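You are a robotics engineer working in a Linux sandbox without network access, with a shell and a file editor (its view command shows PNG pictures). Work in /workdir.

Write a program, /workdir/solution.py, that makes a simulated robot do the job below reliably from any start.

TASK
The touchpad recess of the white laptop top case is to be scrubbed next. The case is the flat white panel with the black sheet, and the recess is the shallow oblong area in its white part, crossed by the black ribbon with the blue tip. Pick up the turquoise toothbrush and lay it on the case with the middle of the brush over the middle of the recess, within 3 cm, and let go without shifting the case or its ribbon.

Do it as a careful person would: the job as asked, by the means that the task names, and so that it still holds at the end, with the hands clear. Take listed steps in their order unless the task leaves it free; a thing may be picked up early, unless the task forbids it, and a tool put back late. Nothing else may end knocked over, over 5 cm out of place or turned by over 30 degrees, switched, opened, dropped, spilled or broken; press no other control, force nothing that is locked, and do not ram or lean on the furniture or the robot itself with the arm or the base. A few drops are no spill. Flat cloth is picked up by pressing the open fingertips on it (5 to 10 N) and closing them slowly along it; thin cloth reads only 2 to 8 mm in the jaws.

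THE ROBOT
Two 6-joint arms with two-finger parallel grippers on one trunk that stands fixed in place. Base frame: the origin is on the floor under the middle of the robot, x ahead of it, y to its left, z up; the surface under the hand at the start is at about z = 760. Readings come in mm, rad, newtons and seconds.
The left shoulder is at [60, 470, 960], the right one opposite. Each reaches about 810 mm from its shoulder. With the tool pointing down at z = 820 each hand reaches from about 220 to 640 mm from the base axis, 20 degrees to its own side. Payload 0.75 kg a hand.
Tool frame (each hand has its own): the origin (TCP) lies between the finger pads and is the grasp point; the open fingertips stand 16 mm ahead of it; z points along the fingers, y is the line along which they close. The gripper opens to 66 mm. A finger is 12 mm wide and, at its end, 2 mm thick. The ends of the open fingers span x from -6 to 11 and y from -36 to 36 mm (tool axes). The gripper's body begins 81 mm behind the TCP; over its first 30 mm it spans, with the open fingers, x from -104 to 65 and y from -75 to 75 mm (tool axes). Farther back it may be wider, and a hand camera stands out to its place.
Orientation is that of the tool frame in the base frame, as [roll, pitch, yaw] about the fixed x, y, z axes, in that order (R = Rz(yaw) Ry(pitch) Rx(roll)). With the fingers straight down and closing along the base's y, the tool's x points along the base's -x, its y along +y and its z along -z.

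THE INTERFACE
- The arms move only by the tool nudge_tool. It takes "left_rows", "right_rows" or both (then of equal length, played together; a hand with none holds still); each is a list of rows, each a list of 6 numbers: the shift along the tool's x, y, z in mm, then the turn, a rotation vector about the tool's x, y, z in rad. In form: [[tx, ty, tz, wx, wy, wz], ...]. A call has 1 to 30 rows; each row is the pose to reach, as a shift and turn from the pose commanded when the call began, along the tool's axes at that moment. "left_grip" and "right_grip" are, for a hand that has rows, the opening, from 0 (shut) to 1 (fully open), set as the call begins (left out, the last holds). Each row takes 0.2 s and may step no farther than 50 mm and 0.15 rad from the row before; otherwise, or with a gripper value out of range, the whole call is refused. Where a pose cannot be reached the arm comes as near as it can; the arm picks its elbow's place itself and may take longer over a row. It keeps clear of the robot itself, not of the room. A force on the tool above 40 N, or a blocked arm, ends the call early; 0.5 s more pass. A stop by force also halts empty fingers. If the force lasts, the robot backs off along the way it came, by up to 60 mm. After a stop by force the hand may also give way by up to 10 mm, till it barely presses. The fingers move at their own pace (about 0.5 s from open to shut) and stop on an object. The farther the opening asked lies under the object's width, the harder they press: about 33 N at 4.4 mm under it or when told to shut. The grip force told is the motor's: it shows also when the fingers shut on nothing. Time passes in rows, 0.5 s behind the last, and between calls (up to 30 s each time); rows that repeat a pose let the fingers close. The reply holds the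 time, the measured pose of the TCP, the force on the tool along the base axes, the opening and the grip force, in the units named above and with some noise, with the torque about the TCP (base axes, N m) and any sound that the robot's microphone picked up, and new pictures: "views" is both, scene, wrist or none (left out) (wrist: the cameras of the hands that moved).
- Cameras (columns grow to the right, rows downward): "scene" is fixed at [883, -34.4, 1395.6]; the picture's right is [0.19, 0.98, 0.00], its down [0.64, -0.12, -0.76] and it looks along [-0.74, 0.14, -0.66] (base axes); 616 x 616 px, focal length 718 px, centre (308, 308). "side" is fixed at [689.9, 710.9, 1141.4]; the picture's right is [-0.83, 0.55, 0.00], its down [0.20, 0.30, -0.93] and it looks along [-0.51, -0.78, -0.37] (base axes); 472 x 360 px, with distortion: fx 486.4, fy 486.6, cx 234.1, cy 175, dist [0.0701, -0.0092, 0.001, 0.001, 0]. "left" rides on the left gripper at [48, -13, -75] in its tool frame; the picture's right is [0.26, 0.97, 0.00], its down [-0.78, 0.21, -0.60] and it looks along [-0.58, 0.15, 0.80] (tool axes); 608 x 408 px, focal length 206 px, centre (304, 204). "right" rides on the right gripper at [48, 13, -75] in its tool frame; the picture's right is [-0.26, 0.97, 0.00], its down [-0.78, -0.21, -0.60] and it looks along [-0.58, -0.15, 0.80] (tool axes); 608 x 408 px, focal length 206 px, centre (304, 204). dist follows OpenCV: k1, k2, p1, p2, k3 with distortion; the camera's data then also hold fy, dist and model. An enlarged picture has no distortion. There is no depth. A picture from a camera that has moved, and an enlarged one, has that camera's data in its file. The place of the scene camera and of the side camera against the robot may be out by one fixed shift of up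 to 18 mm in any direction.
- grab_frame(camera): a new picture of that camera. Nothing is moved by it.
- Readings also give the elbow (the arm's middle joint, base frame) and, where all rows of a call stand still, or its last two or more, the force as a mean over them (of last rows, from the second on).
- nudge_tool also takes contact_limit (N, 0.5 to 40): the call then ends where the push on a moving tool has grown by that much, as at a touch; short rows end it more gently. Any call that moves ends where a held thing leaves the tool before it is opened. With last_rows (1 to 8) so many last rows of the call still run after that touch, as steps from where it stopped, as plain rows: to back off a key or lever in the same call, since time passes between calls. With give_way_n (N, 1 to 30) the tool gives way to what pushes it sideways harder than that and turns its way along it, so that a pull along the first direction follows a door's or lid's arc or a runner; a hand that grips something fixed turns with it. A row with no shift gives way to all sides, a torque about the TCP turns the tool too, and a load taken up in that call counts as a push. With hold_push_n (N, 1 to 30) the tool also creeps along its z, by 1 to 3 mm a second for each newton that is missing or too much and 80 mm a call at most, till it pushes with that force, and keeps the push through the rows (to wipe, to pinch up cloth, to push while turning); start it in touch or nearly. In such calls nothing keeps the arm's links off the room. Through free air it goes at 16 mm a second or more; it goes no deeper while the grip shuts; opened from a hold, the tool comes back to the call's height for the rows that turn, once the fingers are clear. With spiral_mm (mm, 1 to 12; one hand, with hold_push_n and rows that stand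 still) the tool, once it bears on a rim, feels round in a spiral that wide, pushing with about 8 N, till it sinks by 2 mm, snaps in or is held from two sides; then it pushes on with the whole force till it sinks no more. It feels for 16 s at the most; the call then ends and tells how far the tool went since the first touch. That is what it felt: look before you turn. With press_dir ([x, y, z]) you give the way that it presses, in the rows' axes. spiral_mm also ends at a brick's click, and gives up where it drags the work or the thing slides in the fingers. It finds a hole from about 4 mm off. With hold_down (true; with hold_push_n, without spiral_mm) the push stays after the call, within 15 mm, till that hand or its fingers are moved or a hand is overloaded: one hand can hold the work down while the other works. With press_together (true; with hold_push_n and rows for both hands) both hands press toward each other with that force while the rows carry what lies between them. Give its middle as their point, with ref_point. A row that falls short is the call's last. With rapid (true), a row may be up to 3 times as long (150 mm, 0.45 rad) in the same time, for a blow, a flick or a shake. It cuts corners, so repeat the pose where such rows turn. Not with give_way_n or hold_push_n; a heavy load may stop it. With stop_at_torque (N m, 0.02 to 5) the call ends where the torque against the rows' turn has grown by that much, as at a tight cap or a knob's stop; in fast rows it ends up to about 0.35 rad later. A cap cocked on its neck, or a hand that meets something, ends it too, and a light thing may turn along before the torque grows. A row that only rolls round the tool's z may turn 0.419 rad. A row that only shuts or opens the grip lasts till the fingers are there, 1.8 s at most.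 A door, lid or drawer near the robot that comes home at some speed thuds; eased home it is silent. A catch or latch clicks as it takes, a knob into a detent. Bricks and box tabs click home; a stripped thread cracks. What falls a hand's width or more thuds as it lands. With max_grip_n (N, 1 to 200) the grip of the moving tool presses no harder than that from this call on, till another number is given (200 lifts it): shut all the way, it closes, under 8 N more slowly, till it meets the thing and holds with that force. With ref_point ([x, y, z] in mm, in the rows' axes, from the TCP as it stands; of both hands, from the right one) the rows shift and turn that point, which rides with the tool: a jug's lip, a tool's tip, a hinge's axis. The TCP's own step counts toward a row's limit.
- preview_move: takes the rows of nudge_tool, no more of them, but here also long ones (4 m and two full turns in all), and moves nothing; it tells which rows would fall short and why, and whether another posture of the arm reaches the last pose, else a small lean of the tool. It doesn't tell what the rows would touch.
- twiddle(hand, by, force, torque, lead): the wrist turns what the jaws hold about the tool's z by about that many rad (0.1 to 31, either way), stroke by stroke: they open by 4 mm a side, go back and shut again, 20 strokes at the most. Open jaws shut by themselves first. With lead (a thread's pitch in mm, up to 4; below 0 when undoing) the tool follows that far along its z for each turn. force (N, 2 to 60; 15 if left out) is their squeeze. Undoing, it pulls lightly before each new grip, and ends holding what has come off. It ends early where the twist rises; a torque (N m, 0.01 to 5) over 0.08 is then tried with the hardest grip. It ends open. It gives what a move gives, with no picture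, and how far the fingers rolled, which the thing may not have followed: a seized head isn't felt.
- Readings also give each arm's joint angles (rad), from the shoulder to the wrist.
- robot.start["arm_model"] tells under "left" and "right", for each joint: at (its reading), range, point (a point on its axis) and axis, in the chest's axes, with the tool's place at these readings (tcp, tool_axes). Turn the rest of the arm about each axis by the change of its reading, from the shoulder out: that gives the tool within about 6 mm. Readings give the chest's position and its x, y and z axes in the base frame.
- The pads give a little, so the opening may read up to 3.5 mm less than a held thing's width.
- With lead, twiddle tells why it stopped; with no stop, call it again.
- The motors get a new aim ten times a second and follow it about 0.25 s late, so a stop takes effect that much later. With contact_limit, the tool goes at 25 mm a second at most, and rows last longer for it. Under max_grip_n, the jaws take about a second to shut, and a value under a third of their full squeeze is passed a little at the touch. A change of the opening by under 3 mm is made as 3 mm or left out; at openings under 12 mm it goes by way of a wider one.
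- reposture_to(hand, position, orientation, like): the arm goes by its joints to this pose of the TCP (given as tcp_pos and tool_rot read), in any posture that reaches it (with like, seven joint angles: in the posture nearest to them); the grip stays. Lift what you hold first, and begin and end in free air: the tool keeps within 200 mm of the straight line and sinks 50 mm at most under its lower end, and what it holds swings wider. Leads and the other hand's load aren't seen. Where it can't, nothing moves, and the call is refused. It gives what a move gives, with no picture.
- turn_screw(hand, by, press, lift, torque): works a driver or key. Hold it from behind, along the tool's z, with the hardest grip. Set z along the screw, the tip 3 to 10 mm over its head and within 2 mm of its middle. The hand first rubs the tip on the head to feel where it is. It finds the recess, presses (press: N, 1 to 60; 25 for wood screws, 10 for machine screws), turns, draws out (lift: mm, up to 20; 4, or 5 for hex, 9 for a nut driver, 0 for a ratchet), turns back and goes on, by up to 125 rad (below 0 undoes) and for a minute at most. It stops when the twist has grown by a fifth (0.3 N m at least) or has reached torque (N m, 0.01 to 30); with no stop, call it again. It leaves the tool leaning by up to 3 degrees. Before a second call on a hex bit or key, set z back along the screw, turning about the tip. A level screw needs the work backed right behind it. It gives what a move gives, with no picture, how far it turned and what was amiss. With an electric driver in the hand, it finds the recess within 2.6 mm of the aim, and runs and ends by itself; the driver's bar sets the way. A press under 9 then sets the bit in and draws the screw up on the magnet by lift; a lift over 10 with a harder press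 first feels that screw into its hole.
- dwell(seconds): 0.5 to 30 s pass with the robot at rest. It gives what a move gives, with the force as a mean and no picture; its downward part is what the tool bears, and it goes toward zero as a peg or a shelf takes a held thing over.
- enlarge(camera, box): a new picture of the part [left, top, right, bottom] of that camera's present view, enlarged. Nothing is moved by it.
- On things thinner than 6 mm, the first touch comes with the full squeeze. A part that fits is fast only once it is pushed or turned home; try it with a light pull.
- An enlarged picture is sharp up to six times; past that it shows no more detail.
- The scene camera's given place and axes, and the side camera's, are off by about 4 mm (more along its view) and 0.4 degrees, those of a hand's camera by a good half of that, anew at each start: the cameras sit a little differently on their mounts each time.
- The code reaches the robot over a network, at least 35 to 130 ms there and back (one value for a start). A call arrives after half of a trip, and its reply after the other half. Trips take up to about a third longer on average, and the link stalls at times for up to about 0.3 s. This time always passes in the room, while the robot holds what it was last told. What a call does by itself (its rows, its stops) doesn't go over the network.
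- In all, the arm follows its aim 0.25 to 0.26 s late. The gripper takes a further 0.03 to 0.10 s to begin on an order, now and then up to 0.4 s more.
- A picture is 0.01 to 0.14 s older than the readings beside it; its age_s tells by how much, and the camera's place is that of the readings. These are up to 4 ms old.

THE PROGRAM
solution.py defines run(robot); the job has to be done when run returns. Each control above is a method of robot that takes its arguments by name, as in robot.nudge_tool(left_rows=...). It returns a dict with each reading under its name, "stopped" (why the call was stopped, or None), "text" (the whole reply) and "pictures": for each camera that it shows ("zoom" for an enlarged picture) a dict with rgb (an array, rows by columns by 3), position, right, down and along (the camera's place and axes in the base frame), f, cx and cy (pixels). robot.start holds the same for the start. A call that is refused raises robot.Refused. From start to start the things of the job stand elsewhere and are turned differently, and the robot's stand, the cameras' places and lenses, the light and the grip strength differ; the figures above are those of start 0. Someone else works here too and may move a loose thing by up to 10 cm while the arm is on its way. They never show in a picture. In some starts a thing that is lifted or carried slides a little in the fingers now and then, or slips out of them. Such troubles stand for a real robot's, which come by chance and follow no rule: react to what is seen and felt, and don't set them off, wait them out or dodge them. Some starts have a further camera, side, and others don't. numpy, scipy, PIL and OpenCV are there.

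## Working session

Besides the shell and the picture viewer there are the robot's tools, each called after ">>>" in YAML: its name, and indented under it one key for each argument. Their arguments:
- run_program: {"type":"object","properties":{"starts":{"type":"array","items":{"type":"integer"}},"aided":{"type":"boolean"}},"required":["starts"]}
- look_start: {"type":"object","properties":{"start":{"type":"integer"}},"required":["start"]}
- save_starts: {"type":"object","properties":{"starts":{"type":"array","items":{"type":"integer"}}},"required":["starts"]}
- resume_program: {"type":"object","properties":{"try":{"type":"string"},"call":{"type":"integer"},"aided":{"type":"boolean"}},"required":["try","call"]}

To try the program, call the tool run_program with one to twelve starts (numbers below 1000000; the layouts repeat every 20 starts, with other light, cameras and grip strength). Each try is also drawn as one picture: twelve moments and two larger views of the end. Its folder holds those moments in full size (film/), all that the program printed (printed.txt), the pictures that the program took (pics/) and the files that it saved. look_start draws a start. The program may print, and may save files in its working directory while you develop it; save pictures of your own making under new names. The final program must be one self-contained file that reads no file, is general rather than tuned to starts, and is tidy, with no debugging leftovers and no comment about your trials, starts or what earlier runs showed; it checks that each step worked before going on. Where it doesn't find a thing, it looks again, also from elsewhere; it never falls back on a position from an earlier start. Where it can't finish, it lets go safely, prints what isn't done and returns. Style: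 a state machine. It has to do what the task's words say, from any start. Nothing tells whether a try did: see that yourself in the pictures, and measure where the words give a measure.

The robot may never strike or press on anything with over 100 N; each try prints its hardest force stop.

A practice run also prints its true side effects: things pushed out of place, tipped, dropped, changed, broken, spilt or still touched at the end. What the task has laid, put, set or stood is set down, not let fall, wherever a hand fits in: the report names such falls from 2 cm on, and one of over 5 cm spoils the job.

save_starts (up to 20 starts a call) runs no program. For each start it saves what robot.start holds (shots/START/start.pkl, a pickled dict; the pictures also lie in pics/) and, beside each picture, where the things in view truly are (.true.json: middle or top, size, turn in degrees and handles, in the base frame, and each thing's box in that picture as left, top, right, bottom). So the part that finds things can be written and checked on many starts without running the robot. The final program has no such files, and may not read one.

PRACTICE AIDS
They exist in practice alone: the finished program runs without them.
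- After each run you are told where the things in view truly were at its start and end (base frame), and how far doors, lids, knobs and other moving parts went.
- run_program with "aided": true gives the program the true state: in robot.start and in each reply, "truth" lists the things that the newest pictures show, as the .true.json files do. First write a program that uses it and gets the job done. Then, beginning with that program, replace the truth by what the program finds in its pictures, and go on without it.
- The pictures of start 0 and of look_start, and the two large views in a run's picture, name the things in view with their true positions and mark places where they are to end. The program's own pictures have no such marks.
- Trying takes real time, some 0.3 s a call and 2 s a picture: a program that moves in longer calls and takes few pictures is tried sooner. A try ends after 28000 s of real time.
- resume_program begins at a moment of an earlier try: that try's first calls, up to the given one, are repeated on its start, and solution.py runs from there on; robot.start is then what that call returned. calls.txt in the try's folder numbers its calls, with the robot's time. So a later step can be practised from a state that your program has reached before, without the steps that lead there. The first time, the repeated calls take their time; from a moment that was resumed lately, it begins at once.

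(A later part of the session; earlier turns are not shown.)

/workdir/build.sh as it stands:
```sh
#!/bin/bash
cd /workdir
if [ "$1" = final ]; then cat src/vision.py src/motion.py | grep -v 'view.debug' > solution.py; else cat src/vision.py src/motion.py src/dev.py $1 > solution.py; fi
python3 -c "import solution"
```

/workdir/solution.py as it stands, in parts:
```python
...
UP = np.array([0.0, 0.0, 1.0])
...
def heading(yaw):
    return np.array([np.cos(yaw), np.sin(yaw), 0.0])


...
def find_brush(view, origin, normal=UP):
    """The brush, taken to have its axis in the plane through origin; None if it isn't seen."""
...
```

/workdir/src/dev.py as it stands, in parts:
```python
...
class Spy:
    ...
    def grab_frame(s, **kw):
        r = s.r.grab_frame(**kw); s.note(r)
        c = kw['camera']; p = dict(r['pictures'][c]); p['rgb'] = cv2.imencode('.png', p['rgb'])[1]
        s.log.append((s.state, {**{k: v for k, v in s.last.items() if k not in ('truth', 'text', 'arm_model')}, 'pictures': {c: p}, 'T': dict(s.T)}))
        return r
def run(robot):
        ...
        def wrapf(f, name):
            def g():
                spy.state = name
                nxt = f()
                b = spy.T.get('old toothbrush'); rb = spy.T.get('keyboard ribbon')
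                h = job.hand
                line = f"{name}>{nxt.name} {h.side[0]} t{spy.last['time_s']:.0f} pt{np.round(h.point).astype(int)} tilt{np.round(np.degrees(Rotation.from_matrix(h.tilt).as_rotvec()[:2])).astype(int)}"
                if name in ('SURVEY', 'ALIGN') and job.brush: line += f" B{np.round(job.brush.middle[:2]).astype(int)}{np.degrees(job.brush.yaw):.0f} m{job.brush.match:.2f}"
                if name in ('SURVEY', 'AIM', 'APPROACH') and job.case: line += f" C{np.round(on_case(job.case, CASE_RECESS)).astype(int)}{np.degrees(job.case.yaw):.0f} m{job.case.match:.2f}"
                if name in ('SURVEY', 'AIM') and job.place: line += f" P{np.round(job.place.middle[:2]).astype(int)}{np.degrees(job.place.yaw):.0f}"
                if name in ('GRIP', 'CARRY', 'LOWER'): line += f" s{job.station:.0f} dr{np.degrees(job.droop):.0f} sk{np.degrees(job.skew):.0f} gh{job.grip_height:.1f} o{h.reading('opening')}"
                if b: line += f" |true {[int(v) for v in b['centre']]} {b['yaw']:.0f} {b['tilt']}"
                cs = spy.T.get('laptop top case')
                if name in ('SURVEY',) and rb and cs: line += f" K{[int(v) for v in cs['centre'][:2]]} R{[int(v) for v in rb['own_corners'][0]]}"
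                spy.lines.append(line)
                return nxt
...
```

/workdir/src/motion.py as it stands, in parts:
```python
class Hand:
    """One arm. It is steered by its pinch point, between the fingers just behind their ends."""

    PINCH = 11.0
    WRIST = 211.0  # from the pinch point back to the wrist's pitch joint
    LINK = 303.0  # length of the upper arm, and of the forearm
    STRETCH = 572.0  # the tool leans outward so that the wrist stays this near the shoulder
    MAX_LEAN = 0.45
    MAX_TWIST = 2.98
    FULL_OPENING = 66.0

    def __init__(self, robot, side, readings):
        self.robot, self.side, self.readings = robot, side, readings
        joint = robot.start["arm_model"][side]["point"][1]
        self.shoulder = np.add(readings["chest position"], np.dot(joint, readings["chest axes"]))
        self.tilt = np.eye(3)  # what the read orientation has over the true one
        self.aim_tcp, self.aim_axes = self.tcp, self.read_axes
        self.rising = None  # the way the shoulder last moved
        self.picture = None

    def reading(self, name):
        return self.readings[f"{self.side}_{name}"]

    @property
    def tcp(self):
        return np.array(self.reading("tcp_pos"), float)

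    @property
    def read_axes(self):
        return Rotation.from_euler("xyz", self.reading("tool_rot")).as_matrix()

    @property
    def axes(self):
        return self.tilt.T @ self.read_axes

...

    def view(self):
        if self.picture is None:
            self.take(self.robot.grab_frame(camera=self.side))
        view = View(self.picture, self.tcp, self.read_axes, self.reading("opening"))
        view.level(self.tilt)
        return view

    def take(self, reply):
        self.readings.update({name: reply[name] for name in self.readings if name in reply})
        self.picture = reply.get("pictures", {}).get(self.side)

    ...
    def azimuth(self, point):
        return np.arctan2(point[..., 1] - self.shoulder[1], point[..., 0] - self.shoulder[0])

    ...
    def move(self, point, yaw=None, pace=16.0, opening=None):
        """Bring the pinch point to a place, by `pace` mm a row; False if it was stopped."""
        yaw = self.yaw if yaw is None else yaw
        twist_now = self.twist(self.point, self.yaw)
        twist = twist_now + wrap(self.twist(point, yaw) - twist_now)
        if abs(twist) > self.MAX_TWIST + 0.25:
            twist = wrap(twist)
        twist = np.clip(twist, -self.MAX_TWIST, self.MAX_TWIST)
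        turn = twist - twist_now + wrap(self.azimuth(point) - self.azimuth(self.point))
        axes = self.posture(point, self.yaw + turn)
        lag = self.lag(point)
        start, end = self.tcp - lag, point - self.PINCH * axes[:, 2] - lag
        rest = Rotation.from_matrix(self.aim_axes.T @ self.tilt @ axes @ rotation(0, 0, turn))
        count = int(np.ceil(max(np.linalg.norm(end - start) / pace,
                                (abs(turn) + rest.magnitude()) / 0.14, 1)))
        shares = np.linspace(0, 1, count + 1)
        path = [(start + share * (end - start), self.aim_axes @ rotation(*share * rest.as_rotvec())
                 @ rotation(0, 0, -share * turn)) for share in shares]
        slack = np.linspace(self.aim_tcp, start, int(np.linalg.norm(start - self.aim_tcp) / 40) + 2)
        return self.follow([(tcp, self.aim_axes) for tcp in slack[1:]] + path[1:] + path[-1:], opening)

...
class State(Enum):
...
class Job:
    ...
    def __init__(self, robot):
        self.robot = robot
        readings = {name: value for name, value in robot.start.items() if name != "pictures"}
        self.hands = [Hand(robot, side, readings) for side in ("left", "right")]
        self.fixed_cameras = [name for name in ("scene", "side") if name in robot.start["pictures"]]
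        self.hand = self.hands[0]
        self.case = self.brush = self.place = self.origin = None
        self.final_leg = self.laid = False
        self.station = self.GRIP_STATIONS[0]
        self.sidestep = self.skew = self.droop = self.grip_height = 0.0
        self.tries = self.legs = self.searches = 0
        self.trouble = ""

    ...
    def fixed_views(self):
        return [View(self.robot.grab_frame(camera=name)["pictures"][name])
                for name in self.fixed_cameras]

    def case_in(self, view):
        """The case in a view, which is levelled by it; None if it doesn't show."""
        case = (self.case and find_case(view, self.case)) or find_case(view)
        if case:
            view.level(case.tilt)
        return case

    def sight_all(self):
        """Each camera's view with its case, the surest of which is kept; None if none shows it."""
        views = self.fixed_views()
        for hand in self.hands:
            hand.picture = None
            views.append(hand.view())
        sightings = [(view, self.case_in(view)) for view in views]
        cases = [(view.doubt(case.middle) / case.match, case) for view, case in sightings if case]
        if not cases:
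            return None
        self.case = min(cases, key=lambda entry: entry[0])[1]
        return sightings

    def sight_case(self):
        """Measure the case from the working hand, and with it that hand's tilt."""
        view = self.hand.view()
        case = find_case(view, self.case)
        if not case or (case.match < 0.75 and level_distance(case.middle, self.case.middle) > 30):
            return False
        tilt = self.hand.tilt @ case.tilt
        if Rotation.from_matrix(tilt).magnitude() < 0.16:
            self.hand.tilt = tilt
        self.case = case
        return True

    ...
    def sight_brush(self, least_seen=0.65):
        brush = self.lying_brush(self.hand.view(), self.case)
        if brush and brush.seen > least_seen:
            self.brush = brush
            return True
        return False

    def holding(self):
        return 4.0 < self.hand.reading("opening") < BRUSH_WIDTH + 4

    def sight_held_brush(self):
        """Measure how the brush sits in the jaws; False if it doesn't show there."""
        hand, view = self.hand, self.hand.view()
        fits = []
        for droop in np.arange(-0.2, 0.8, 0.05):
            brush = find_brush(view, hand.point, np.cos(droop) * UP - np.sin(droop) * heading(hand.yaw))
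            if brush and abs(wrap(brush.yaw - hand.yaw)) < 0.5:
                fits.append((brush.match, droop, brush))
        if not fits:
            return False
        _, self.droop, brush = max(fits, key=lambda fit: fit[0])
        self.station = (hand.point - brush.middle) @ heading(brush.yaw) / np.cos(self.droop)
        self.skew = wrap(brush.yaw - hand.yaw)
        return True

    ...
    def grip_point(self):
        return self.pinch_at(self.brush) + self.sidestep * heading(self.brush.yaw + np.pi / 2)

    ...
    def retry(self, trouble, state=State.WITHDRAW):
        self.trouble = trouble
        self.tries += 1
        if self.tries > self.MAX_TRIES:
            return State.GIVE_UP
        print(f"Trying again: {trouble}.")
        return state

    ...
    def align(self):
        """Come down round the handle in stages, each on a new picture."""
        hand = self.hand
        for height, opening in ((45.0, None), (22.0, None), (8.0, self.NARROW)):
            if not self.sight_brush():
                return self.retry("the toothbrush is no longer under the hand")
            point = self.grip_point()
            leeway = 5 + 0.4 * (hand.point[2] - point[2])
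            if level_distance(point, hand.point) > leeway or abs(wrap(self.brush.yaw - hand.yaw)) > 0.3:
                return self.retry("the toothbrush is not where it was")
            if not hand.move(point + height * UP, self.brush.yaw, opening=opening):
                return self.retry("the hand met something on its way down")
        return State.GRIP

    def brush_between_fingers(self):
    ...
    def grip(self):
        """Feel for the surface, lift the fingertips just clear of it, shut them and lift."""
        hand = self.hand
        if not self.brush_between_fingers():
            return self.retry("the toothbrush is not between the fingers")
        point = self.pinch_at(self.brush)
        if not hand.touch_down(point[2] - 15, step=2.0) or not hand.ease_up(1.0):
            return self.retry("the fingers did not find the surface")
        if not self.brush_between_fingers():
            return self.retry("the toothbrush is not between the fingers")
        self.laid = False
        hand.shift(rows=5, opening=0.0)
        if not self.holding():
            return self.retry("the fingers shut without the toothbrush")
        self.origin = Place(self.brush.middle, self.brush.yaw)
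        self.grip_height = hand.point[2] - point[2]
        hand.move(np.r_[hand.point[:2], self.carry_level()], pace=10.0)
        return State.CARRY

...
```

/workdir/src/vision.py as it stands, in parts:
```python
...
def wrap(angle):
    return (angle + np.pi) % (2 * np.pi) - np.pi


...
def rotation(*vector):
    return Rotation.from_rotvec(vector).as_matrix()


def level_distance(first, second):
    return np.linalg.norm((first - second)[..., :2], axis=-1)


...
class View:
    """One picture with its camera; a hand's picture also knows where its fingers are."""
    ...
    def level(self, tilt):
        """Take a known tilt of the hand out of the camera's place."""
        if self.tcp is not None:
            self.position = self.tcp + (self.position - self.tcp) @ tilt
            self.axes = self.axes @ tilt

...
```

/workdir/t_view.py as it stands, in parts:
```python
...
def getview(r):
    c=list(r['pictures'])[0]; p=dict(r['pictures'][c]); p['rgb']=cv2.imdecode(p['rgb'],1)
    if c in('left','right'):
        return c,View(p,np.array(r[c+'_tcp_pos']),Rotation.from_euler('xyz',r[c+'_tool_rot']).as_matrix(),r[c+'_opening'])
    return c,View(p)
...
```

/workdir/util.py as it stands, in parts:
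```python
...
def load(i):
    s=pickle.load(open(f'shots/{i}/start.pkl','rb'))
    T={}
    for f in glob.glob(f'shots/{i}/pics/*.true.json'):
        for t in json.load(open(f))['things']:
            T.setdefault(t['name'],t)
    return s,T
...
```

```bash
cd /workdir && cat > t_aside.py <<'E'
import sys,pickle,glob,cv2,numpy as np,re
from solution import *
from t_view import getview
from multiprocessing import Pool
def one(d):
    log=pickle.load(open(d+'/log.pkl','rb')); out=[]; items=[]
    for i,(st,r) in enumerate(log[:60]):
        if st not in('ALIGN','GRIP'):
            if items: out.append(' '.join(items)); items=[]
            continue
        c,v=getview(r); ax=Rotation.from_euler('xyz',r[c+'_tool_rot']).as_matrix(); pt=v.tcp+11*ax[:,2]
        b=find_brush(v,765*UP)
        if not items: items.append(c[0])
        if b:
            al,asd,dn=(b.middle+36*heading(b.yaw)-pt)@ax
            items.append(f"{st[0]}{pt[2]-765:.0f}:{asd:+.0f}")
        else: items.append('-')
    return d[5:]+' '+' | '.join(out)
if __name__=='__main__':
    ds=sorted(d for p in sys.argv[1:] for d in glob.glob('runs/'+p+'*'))
    with Pool(2) as p:
        for s in p.map(one,ds): print(s)
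E
python3 t_aside.py 007 009; grep -ho 'GRIP>CARRY [lr].*gh[-0-9.]*' runs/00[5-9]*/trace.txt | sed 's/GRIP>CARRY \(.\).*gh/\1 /' | sort -k2 -n | awk '{printf "%s%s ",$1,$2}'; echo; grep -v '^  ' runs/009_start28/trace.txt
```

```text
007_start10 l A42:+3 A21:+1 G9:-1 G2:-4 | l A45:-0 A21:-2 G8:-2 G1:-1 | r A50:-2 A23:-1 G9:-1 G-1:+2
007_start11 l A45:-8 | l A46:-1 A22:-2 G7:+1 G2:+2 | r A46:-4 A27:-2 G7:+2 G5:+3
007_start12 l A44:-1 A22:-1 G8:-0 G3:+2 | r A49:-0 A21:-1 G8:-1 G1:-1
007_start3 l A46:-2 A22:-1 G8:-1 G3:+0 | r A49:-14 | r A46:-1 A22:+1 G10:-0 G5:-0 | r A44:-1 A22:-1 G8:+0 G4:-1
007_start4 l A45:+0 A22:+2 G7:+2 G2:+2 | r A50:-2 A22:+0 G7:+1 G4:+0
007_start6 l A46:-2 A22:-1 G8:-2 G1:-1 | l A43:-4 A22:-3 G8:-0 G2:+1 | r A46:+1 A24:-1 G11:-1 G4:-1
007_start7 l A44:-83 | l A43:-1 A23:+2 G7:-0 G3:+0 | r A50:-1 A23:-1 G8:-1 G-0:+0
007_start9 l A45:-3 A23:-2 G7:-2 G3:-0 | r A49:-5 A21:+1 G9:+1 G4:+2
009_start20 l A45:-50 | l A44:-1 A23:+0 G8:-0 G4:+0 | l A45:-1 A22:-2 G9:-1 G4:+1 | r A50:+3 A22:+8 G7:+8 G9:+7 | r A56:+1 A22:+8 G8:+1 G9:+1 | r A53:+1 A21:+6 G9:+1 G8:+2
009_start21 l A46:-51 | l A46:-1 A22:-1 G8:-0 G2:+0 | r A50:-1 A23:+1 G8:-1 G3:-0
009_start22 l A45:-2 | l A47:-1 A25:-3 G8:-2 G3:-1 | r A46:+0 A23:-1 G10:-2 G1:-1
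009_start23 l A46:-3 A21:-1 G7:+0 G1:+2 | r A46:-0 A25:-2 G9:+1 G4:+1
009_start24 l A45:-0 A22:+1 G8:+1 G6:+1 | r A49:-2 | r A46:-2 A25:-1 G9:+1 G5:+1
009_start25 l A47:-3 A24:-4 G9:-1 G3:+1 | r A45:+1 A24:-0 G9:-1 G2:-2
009_start26 l A40:+3 A22:-1 G9:-2 G1:-4 | r A50:-1 A22:-3 G7:-2 G7:+1
009_start27 l A43:+3 A23:+1 G8:+0 G3:+1 | r A44:+2 A24:-0 G9:-2 G-1:-3
009_start28 l A45:-0 A23:-3 G7:-1 G3:-1 | r A46:+1 A24:-0 G8:-1 G3:+0 | r A29:+11 A37:+5 G11:+2 G11:+3 | r A36:+4 A32:+2 G10:-2 G3:-3
009_start29 l A46:-2 A22:-2 G8:-2 G2:-0 | r A47:-2 A21:+0 G9:+1 G3:+1
r-0.4 r0.2 r0.2 r0.3 r0.4 r0.5 r0.7 l0.8 r0.8 r1.0 r1.1 r1.2 r1.3 l1.6 l1.6 l1.6 r1.6 l1.7 r1.7 l1.8 l1.8 r1.8 l1.9 r1.9 l2.0 l2.0 l2.1 l2.2 l2.3 l2.3 l2.4 l2.4 r2.4 r2.5 l2.6 r2.6 l2.7 l2.7 l2.7 r2.7 l2.8 l2.8 r2.9 r2.9 l3.0 l3.1 r3.2 r3.4 l3.5 l3.6 l3.7 l3.7 l3.9 r3.9 r4.0 r4.2 r4.3 r4.3 l4.4 r4.4 r4.5 r4.5 r4.7 l4.8 l4.8 r5.1 l5.3 r5.3 r5.4 r5.4 r5.5 l5.6 l6.2 r6.3 l6.5 r6.5 r6.6 r6.9 r7.4 r7.6 r7.7 r7.7 r8.5 r8.5 r8.8 r8.9 r9.0 r9.1 r9.1 r9.3 r9.6 r10.0 r10.8 
SURVEY>APPROACH l t0 pt[ 367  201 1023] tilt[0 0] B[342 214]90 m1.00 C[444 -66 770]0 m1.00 P[302 -36]90 |true [343, 208, 768] -90 0 K[496, -49] R[380, -54, 766]
APPROACH>ALIGN l t11 pt[342 250 854] tilt[1 2] C[437 -68 767]-3 m0.69 |true [343, 208, 768] -90 0
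ALIGN>GRIP l t15 pt[344 252 772] tilt[1 2] B[342 216]88 m0.99 |true [343, 208, 768] -90 0
GRIP>CARRY l t30 pt[345 249 801] tilt[1 2] s36 dr0 sk0 gh3.7 o14.4 |true [344, 210, 799] -90 3
CARRY>AIM l t36 pt[303  -6 800] tilt[1 2] s28 dr3 sk-0 gh3.7 o14.1 |true [300, -44, 800] -89 2
AIM>LOWER l t36 pt[303  -6 800] tilt[1 2] C[444 -66 770]0 m1.00 P[302 -36]90 |true [300, -44, 800] -89 2
LOWER>RELEASE l t54 pt[303 -11 766] tilt[1 2] s29 dr6 sk0 gh3.7 o14.1 |true [300, -49, 768] -88 1
RELEASE>WITHDRAW l t56 pt[303  -9 766] tilt[1 2] |true [300, -49, 768] -88 0
WITHDRAW>SURVEY l t59 pt[302 -11 856] tilt[1 2] |true [300, -49, 768] -88 0
SURVEY>APPROACH r t59 pt[ 284 -296  984] tilt[0 0] B[301 -46]92 m0.99 C[444 -66 770]0 m1.00 P[444 -66]90 |true [300, -49, 768] -88 0 K[496, -49] R[380, -54, 766]
APPROACH>ALIGN r t70 pt[300 -15 854] tilt[0 0] C[444 -66 770]0 m1.00 |true [300, -49, 768] -88 0
ALIGN>GRIP r t75 pt[299  -8 773] tilt[0 0] B[301 -45]94 m0.98 |true [300, -49, 768] -88 0
GRIP>CARRY r t92 pt[299  -9 800] tilt[0 0] s36 dr0 sk0 gh4.2 o14.5 |true [303, -47, 800] -88 2
CARRY>WITHDRAW r t95 pt[431 -30 800] tilt[0 0] s35 dr3 sk-1 gh4.2 o0.0 |true [384, -56, 769] -94 15
WITHDRAW>SURVEY r t97 pt[432 -28 855] tilt[0 0] |true [384, -56, 769] -94 15
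SURVEY>APPROACH r t97 pt[432 -28 855] tilt[0 0] B[388 -52]86 m0.98 C[444 -66 770]0 m1.00 P[444 -66]90 |true [384, -56, 769] -94 15 K[496, -49] R[382, -53, 760]
APPROACH>ALIGN r t99 pt[394 -15 859] tilt[2 2] C[452 -66 769]2 m0.95 |true [384, -56, 769] -94 15
ALIGN>GRIP r t104 pt[386 -15 776] tilt[2 2] B[388 -54]88 m0.99 |true [384, -56, 769] -94 15
GRIP>WITHDRAW r t116 pt[386 -17 776] tilt[2 2] s36 dr0 sk-1 gh4.2 o0.0 |true [368, -55, 767] -92 90
WITHDRAW>SURVEY r t119 pt[386 -16 851] tilt[2 2] |true [368, -55, 767] -92 90
SURVEY>APPROACH r t119 pt[386 -16 851] tilt[2 2] B[369 -56]87 m0.97 C[444 -66 770]0 m0.99 P[444 -66]90 |true [368, -55, 767] -92 90 K[495, -49] R[380, -54, 766]
APPROACH>ALIGN r t122 pt[371 -21 860] tilt[3 0] C[448 -68 766]2 m0.86 |true [368, -55, 767] -92 90
ALIGN>GRIP r t127 pt[368 -18 775] tilt[3 0] B[366 -56]89 m0.97 |true [368, -55, 767] -92 90
GRIP>CARRY r t142 pt[368 -19 802] tilt[3 0] s36 dr0 sk-1 gh3.9 o7.0 |true [372, -56, 802] -93 91
CARRY>AIM r t144 pt[440 -34 801] tilt[3 0] s35 dr-0 sk0 gh3.9 o7.0 |true [444, -71, 798] -92 87
AIM>LOWER r t144 pt[441 -34 801] tilt[2 1] C[452 -70 768]2 m0.92 P[452 -70]92 |true [444, -71, 798] -92 87
LOWER>RELEASE r t156 pt[453 -34 777] tilt[2 1] s36 dr3 sk-0 gh3.9 o7.0 |true [457, -71, 774] -89 88
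RELEASE>WITHDRAW r t157 pt[452 -34 777] tilt[2 1] |true [457, -71, 773] -89 92
WITHDRAW>SURVEY r t161 pt[454 -33 852] tilt[2 1] |true [457, -71, 773] -89 92
SURVEY>CLEAR r t161 pt[454 -33 852] tilt[2 1] B[457 -68]94 m0.96 C[444 -66 770]0 m1.00 P[453 -72]93 |true [457, -71, 773] -89 92 K[495, -49] R[380, -54, 767]
CLEAR>SURVEY r t168 pt[ 282 -297  995] tilt[2 1] |true [457, -71, 773] -89 92
SURVEY>FINISH r t168 pt[ 282 -297  995] tilt[2 1] B[457 -70]90 m0.95 C[444 -66 770]0 m0.99 P[453 -72]93 |true [457, -71, 773] -89 92 K[495, -49] R[380, -54, 767]
FINISH>END r t168 pt[ 282 -297  995] tilt[2 1] |true [457, -71, 773] -89 92
```

```bash
cd /workdir && python3 - <<'E'
p='src/motion.py'; s=open(p).read()
def rep(a,b):
    global s
    assert s.count(a)==1,(s.count(a),a)
    s=s.replace(a,b)
rep('''    MAX_TWIST = 2.98
''','''    MAX_TWIST = 2.98
    MAX_TILT = 0.2
''')
rep('''        self.tilt = np.eye(3)  # what the read orientation has over the true one
''','''        self.arm_tilt = np.eye(3)  # what the read orientation has over the true one, in the arm's axes
''')
rep('''    @property
    def axes(self):
        return self.tilt.T @ self.read_axes
''','''    @property
    def axes(self):
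        return self.tilt(self.tcp).T @ self.read_axes
''')
rep('''    def view(self):
        if self.picture is None:
            self.take(self.robot.grab_frame(camera=self.side))
        view = View(self.picture, self.tcp, self.read_axes, self.reading("opening"))
        view.level(self.tilt)
        return view
''','''    def tilt(self, point):
        """The error of the read orientation at a point; it swings round with the arm."""
        swing = rotation(0, 0, self.azimuth(point))
        return swing @ self.arm_tilt @ swing.T

    def add_tilt(self, tilt):
        swing = rotation(0, 0, self.azimuth(self.tcp))
        arm_tilt = self.arm_tilt @ swing.T @ tilt @ swing
        if Rotation.from_matrix(arm_tilt).magnitude() < self.MAX_TILT:
            self.arm_tilt = arm_tilt

    def view(self):
        if self.picture is None:
            self.take(self.robot.grab_frame(camera=self.side))
        view = View(self.picture, self.tcp, self.read_axes, self.reading("opening"))
        view.level(self.tilt(self.tcp))
        return view
''')
rep('''        rest = Rotation.from_matrix(self.aim_axes.T @ self.tilt @ axes @ rotation(0, 0, turn))
''','''        rest = Rotation.from_matrix(self.aim_axes.T @ self.tilt(point) @ axes @ rotation(0, 0, turn))
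''')
rep('''        views = self.fixed_views()
        for hand in self.hands:
            hand.picture = None
            views.append(hand.view())
        sightings = [(view, self.case_in(view)) for view in views]
''','''        sightings = [(view, self.case_in(view)) for view in self.fixed_views()]
        for hand in self.hands:
            hand.picture = None
            view = hand.view()
            case = self.case_in(view)
            if case and case.match > 0.75:
                hand.add_tilt(case.tilt)
            sightings.append((view, case))
''')
rep('''        tilt = self.hand.tilt @ case.tilt
        if Rotation.from_matrix(tilt).magnitude() < 0.16:
            self.hand.tilt = tilt
        self.case = case
''','''        self.hand.add_tilt(case.tilt)
        self.case = case
''')
rep('''        _, self.droop, brush = max(fits, key=lambda fit: fit[0])
        self.station = (hand.point - brush.middle) @ heading(brush.yaw) / np.cos(self.droop)
''','''        _, droop, brush = max(fits, key=lambda fit: fit[0])
        self.droop = droop - self.resting_droop
        self.station = (hand.point - brush.middle) @ heading(brush.yaw) / np.cos(droop)
''')
rep('''        self.sidestep = self.skew = self.droop = self.grip_height = 0.0
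''','''        self.sidestep = self.skew = self.grip_height = 0.0
        self.droop = 0.0  # counted from how the gripped brush looked before it was lifted
        self.resting_droop = 0.0
''')
rep('''        """Come down round the handle in stages, each on a new picture."""
        hand = self.hand
        for height, opening in ((45.0, None), (22.0, None), (8.0, self.NARROW)):
            if not self.sight_brush():
                return self.retry("the toothbrush is no longer under the hand")
            point = self.grip_point()
            leeway = 5 + 0.4 * (hand.point[2] - point[2])
            if level_distance(point, hand.point) > leeway or abs(wrap(self.brush.yaw - hand.yaw)) > 0.3:
                return self.retry("the toothbrush is not where it was")
            if not hand.move(point + height * UP, self.brush.yaw, opening=opening):
                return self.retry("the hand met something on its way down")
        return State.GRIP
''','''        """Come down in stages, each on a new picture; round the handle only once centred on it."""
        hand = self.hand
        for stage in range(8):
            if not self.sight_brush(least_seen=0.55):
                return self.retry("the toothbrush is no longer under the hand")
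            point = self.grip_point()
            leeway = 8 + 0.4 * (hand.point[2] - point[2])
            if level_distance(point, hand.point) > leeway or abs(wrap(self.brush.yaw - hand.yaw)) > 0.3:
                return self.retry("the toothbrush is not where it was")
            centred = stage > 1 and abs((point - hand.point) @ heading(hand.yaw + np.pi / 2)) < 3.5
            height = 8.0 if centred else 25.0 if stage else 45.0
            if not hand.move(point + height * UP, self.brush.yaw, opening=self.NARROW if stage else None):
                return self.retry("the hand met something on its way down")
            if centred:
                return State.GRIP
        return self.retry("the fingers could not be centred over the toothbrush")
''')
rep('''        if not self.holding():
            return self.retry("the fingers shut without the toothbrush")
        self.origin''','''        self.resting_droop = 0.0
        if not self.holding() or not self.sight_held_brush():
            return self.retry("the fingers shut without the toothbrush", State.RELEASE)
        self.resting_droop, self.droop = self.droop, 0.0
        self.origin''')
open(p,'w').write(s)
p='src/dev.py'; s=open(p).read()
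rep("Rotation.from_matrix(h.tilt)","Rotation.from_matrix(h.arm_tilt)")
rep("dr{np.degrees(job.droop):.0f} sk","dr{np.degrees(job.droop):.0f}/{np.degrees(job.resting_droop):.0f} sk")
open(p,'w').write(s)
E
./build.sh
```

```text
(no output)
```

>>> run_program:
  starts: [20,28,3,40]
  aided: true

```text
start 20: the program ran to its end; ended at 114 s after 107 calls; force stops 0; side effects: none; picture: runs/010_start20/film.png
truly, at the start (base frame, mm): old toothbrush middle [381.0, 280.0, 768.0], turned -90.0 degrees; touchpad recess top [398.0, -121.0, 767.0], turned -90.0 degrees; keyboard ribbon middle [381.0, -116.0, 769.0], its own corners [[330.0, -104.0, 766.0], [330.0, -128.0, 766.0], [433.0, -128.0, 768.0], [433.0, -104.0, 768.0]], 100% lying open; laptop top case middle [446.0, -99.0, 767.0], turned -90.0 degrees; screw tray middle [663.0, 310.0, 776.0], turned -109.0 degrees; touchpad bracket middle [598.0, 102.0, 762.0], turned -94.0 degrees; memory module middle [790.0, 270.0, 868.0], turned -93.0 degrees
truly, at the end (base frame, mm): old toothbrush middle [394.0, -120.0, 774.0], turned -89.0 degrees; touchpad recess top [398.0, -121.0, 767.0], turned -90.0 degrees; keyboard ribbon middle [381.0, -116.0, 768.0], its own corners [[330.0, -104.0, 768.0], [330.0, -128.0, 768.0], [433.0, -128.0, 768.0], [433.0, -104.0, 768.0]], 100% lying open; laptop fan middle [549.0, -348.0, 772.0], turned to -0.0 degrees (shut 0.0, open 360.0); laptop top case middle [446.0, -98.0, 767.0], turned -90.0 degrees; opened laptop middle [567.0, -443.0, 769.0], turned -100.0 degrees; hard drive middle [604.0, -382.0, 778.0], turned -78.0 degrees; screw tray middle [663.0, 310.0, 776.0], turned -109.0 degrees; touchpad bracket middle [598.0, 102.0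, 762.0], turned -94.0 degrees
truly, parts that move: laptop lid turns from 0 (shut) to 130 (open) degrees: 108.5 at the start, 108.5 to 108.5 on the way, 108.5 at the end; third tower drawer slides from 0 (shut) to 95 (open) mm: 0 at the start, 0 to 0 on the way, 0 at the end; fourth tower drawer slides from 0 (shut) to 95 (open) mm: 0 at the start, 0 to 0 on the way, 0 at the end; bottom tower drawer slides from 0 (shut) to 95 (open) mm: 0 at the start, 0 to 0 on the way, 0 at the end; top tower drawer slides from 0 (shut) to 95 (open) mm: 0 at the start, 0 to 0 on the way, 0 at the end; second tower drawer slides from 0 (shut) to 95 (open) mm: 56 at the start, 56 to 56 on the way, 56 at the end; laptop fan turns from 0 (shut) to 360 (open) degrees: -0 at the start, -0 to -0 on the way, -0 at the end
Trying again: the toothbrush is no longer under the hand.
The brush's middle lies 5 mm from the middle of the recess.
The brush's middle lies 4 mm from the middle of the recess.
Done: the toothbrush lies over the touchpad recess, and the hands are clear.

start 28: the program ran to its end; ended at 121 s after 113 calls; force stops 0; side effects: none; picture: runs/010_start28/film.png
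truly, at the start (base frame, mm): old toothbrush middle [343.0, 208.0, 768.0], turned -90.0 degrees; touchpad recess top [448.0, -71.0, 767.0], turned -90.0 degrees; keyboard ribbon middle [431.0, -66.0, 769.0], its own corners [[380.0, -54.0, 766.0], [380.0, -78.0, 766.0], [483.0, -78.0, 768.0], [483.0, -54.0, 768.0]], 100% lying open; laptop top case middle [496.0, -49.0, 767.0], turned -90.0 degrees; touchpad bracket middle [648.0, 152.0, 762.0], turned -94.0 degrees; laptop fan middle [599.0, -298.0, 772.0], turned to -0.0 degrees (shut 0.0, open 360.0)
truly, at the end (base frame, mm): old toothbrush middle [456.0, -70.0, 774.0], turned -89.0 degrees; touchpad recess top [448.0, -71.0, 767.0], turned -90.0 degrees; keyboard ribbon middle [432.0, -66.0, 768.0], its own corners [[380.0, -54.0, 768.0], [380.0, -78.0, 768.0], [483.0, -78.0, 768.0], [483.0, -54.0, 768.0]], 100% lying open; laptop fan middle [599.0, -298.0, 772.0], turned to -0.0 degrees (shut 0.0, open 360.0); laptop top case middle [496.0, -48.0, 767.0], turned -90.0 degrees; opened laptop middle [617.0, -393.0, 769.0], turned -100.0 degrees; hard drive middle [654.0, -332.0, 778.0], turned -78.0 degrees
truly, parts that move: laptop fan turns from 0 (shut) to 360 (open) degrees: -0 at the start, -0 to -0 on the way, -0 at the end
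The brush's middle lies 7 mm from the middle of the recess.
The brush's middle lies 6 mm from the middle of the recess.
Done: the toothbrush lies over the touchpad recess, and the hands are clear.

start 3: the program ran to its end; ended at 200 s after 176 calls; force stops 0; side effects: none; picture: runs/010_start3/film.png
truly, at the start (base frame, mm): old toothbrush middle [378.0, 271.0, 768.0], turned -90.0 degrees; touchpad recess top [448.0, -121.0, 767.0], turned -90.0 degrees; keyboard ribbon middle [431.0, -116.0, 769.0], its own corners [[380.0, -104.0, 766.0], [380.0, -128.0, 766.0], [483.0, -128.0, 768.0], [483.0, -104.0, 768.0]], 100% lying open; laptop top case middle [496.0, -99.0, 767.0], turned -90.0 degrees; touchpad bracket middle [648.0, 102.0, 762.0], turned -94.0 degrees; screw tray middle [713.0, 310.0, 776.0], turned -109.0 degrees
truly, at the end (base frame, mm): old toothbrush middle [470.0, -128.0, 774.0], turned -86.0 degrees; touchpad recess top [464.0, -127.0, 767.0], turned -87.0 degrees; keyboard ribbon middle [448.0, -123.0, 768.0], its own corners [[396.0, -114.0, 768.0], [397.0, -138.0, 768.0], [499.0, -132.0, 768.0], [498.0, -108.0, 768.0]], 100% lying open; laptop top case middle [511.0, -102.0, 767.0], turned -87.0 degrees; laptop fan middle [599.0, -348.0, 772.0], turned to -0.0 degrees (shut 0.0, open 360.0); opened laptop middle [617.0, -443.0, 769.0], turned -100.0 degrees; hard drive middle [654.0, -382.0, 778.0], turned -78.0 degrees
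truly, parts that move: laptop fan turns from 0 (shut) to 360 (open) degrees: -0 at the start, -0 to -0 on the way, -0 at the end
Trying again: the toothbrush is not where it was.
The brush's middle lies 5 mm from the middle of the recess.
The brush's middle lies 5 mm from the middle of the recess.
Done: the toothbrush lies over the touchpad recess, and the hands are clear.

start 40: the program ran to its end; ended at 130 s after 117 calls; force stops 0; side effects: none; picture: runs/010_start40/film.png
truly, at the start (base frame, mm): old toothbrush middle [381.0, 280.0, 768.0], turned -90.0 degrees; touchpad recess top [398.0, -121.0, 767.0], turned -90.0 degrees; keyboard ribbon middle [381.0, -116.0, 769.0], its own corners [[330.0, -104.0, 766.0], [330.0, -128.0, 766.0], [433.0, -128.0, 768.0], [433.0, -104.0, 768.0]], 100% lying open; laptop top case middle [446.0, -99.0, 767.0], turned -90.0 degrees; screw tray middle [663.0, 310.0, 776.0], turned -109.0 degrees; touchpad bracket middle [598.0, 102.0, 762.0], turned -94.0 degrees; red precision screwdriver middle [691.0, -171.0, 769.0], turned 86.0 degrees; coin cell middle [691.0, 373.0, 766.0], turned -90.0 degrees; vibration motor middle [686.0, 264.0, 767.0], turned -177.0 degrees; hard drive middle [604.0, -382.0, 778.0], turned -78.0 degrees; woven work mat middle [723.0, -50.0, 761.0], turned -92.0 degrees; yellow warning plate middle [700.0, 292.0, 765.0], turned -132.0 degrees; orange precision screwdriver middle [709.0, -226.0, 768.0], turned 99.0 degrees; buzzer disc middle [704.0, 266.0, 765.0], turned -91.0 degrees; top tower drawer middle [815.0, 265.0, 967.0], slid to 0.0 (shut 0.0, open 95.0); memory module middle [790.0, 270.0, 868.0], turned -93.0 degrees
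truly, at the end (base frame, mm): old toothbrush middle [403.0, -120.0, 774.0], turned -89.0 degrees; touchpad recess top [398.0, -121.0, 767.0], turned -90.0 degrees; keyboard ribbon middle [382.0, -116.0, 768.0], its own corners [[330.0, -104.0, 768.0], [330.0, -128.0, 768.0], [433.0, -128.0, 768.0], [433.0, -104.0, 768.0]], 100% lying open; laptop top case middle [446.0, -99.0, 767.0], turned -90.0 degrees; laptop fan middle [549.0, -348.0, 772.0], turned to -0.0 degrees (shut 0.0, open 360.0); opened laptop middle [567.0, -443.0, 769.0], turned -100.0 degrees; hard drive middle [604.0, -382.0, 778.0], turned -78.0 degrees; screw tray middle [663.0, 310.0, 776.0], turned -109.0 degrees
truly, parts that move: top tower drawer slides from 0 (shut) to 95 (open) mm: 0 at the start, 0 to 0 on the way, 0 at the end; laptop fan turns from 0 (shut) to 360 (open) degrees: -0 at the start, -0 to -0 on the way, -0 at the end; laptop lid turns from 0 (shut) to 130 (open) degrees: 108.5 at the start, 108.5 to 108.5 on the way, 108.5 at the end
Trying again: the toothbrush is not where it was.
The brush's middle lies 5 mm from the middle of the recess.
The brush's middle lies 6 mm from the middle of the recess.
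Done: the toothbrush lies over the touchpad recess, and the hands are clear.
```

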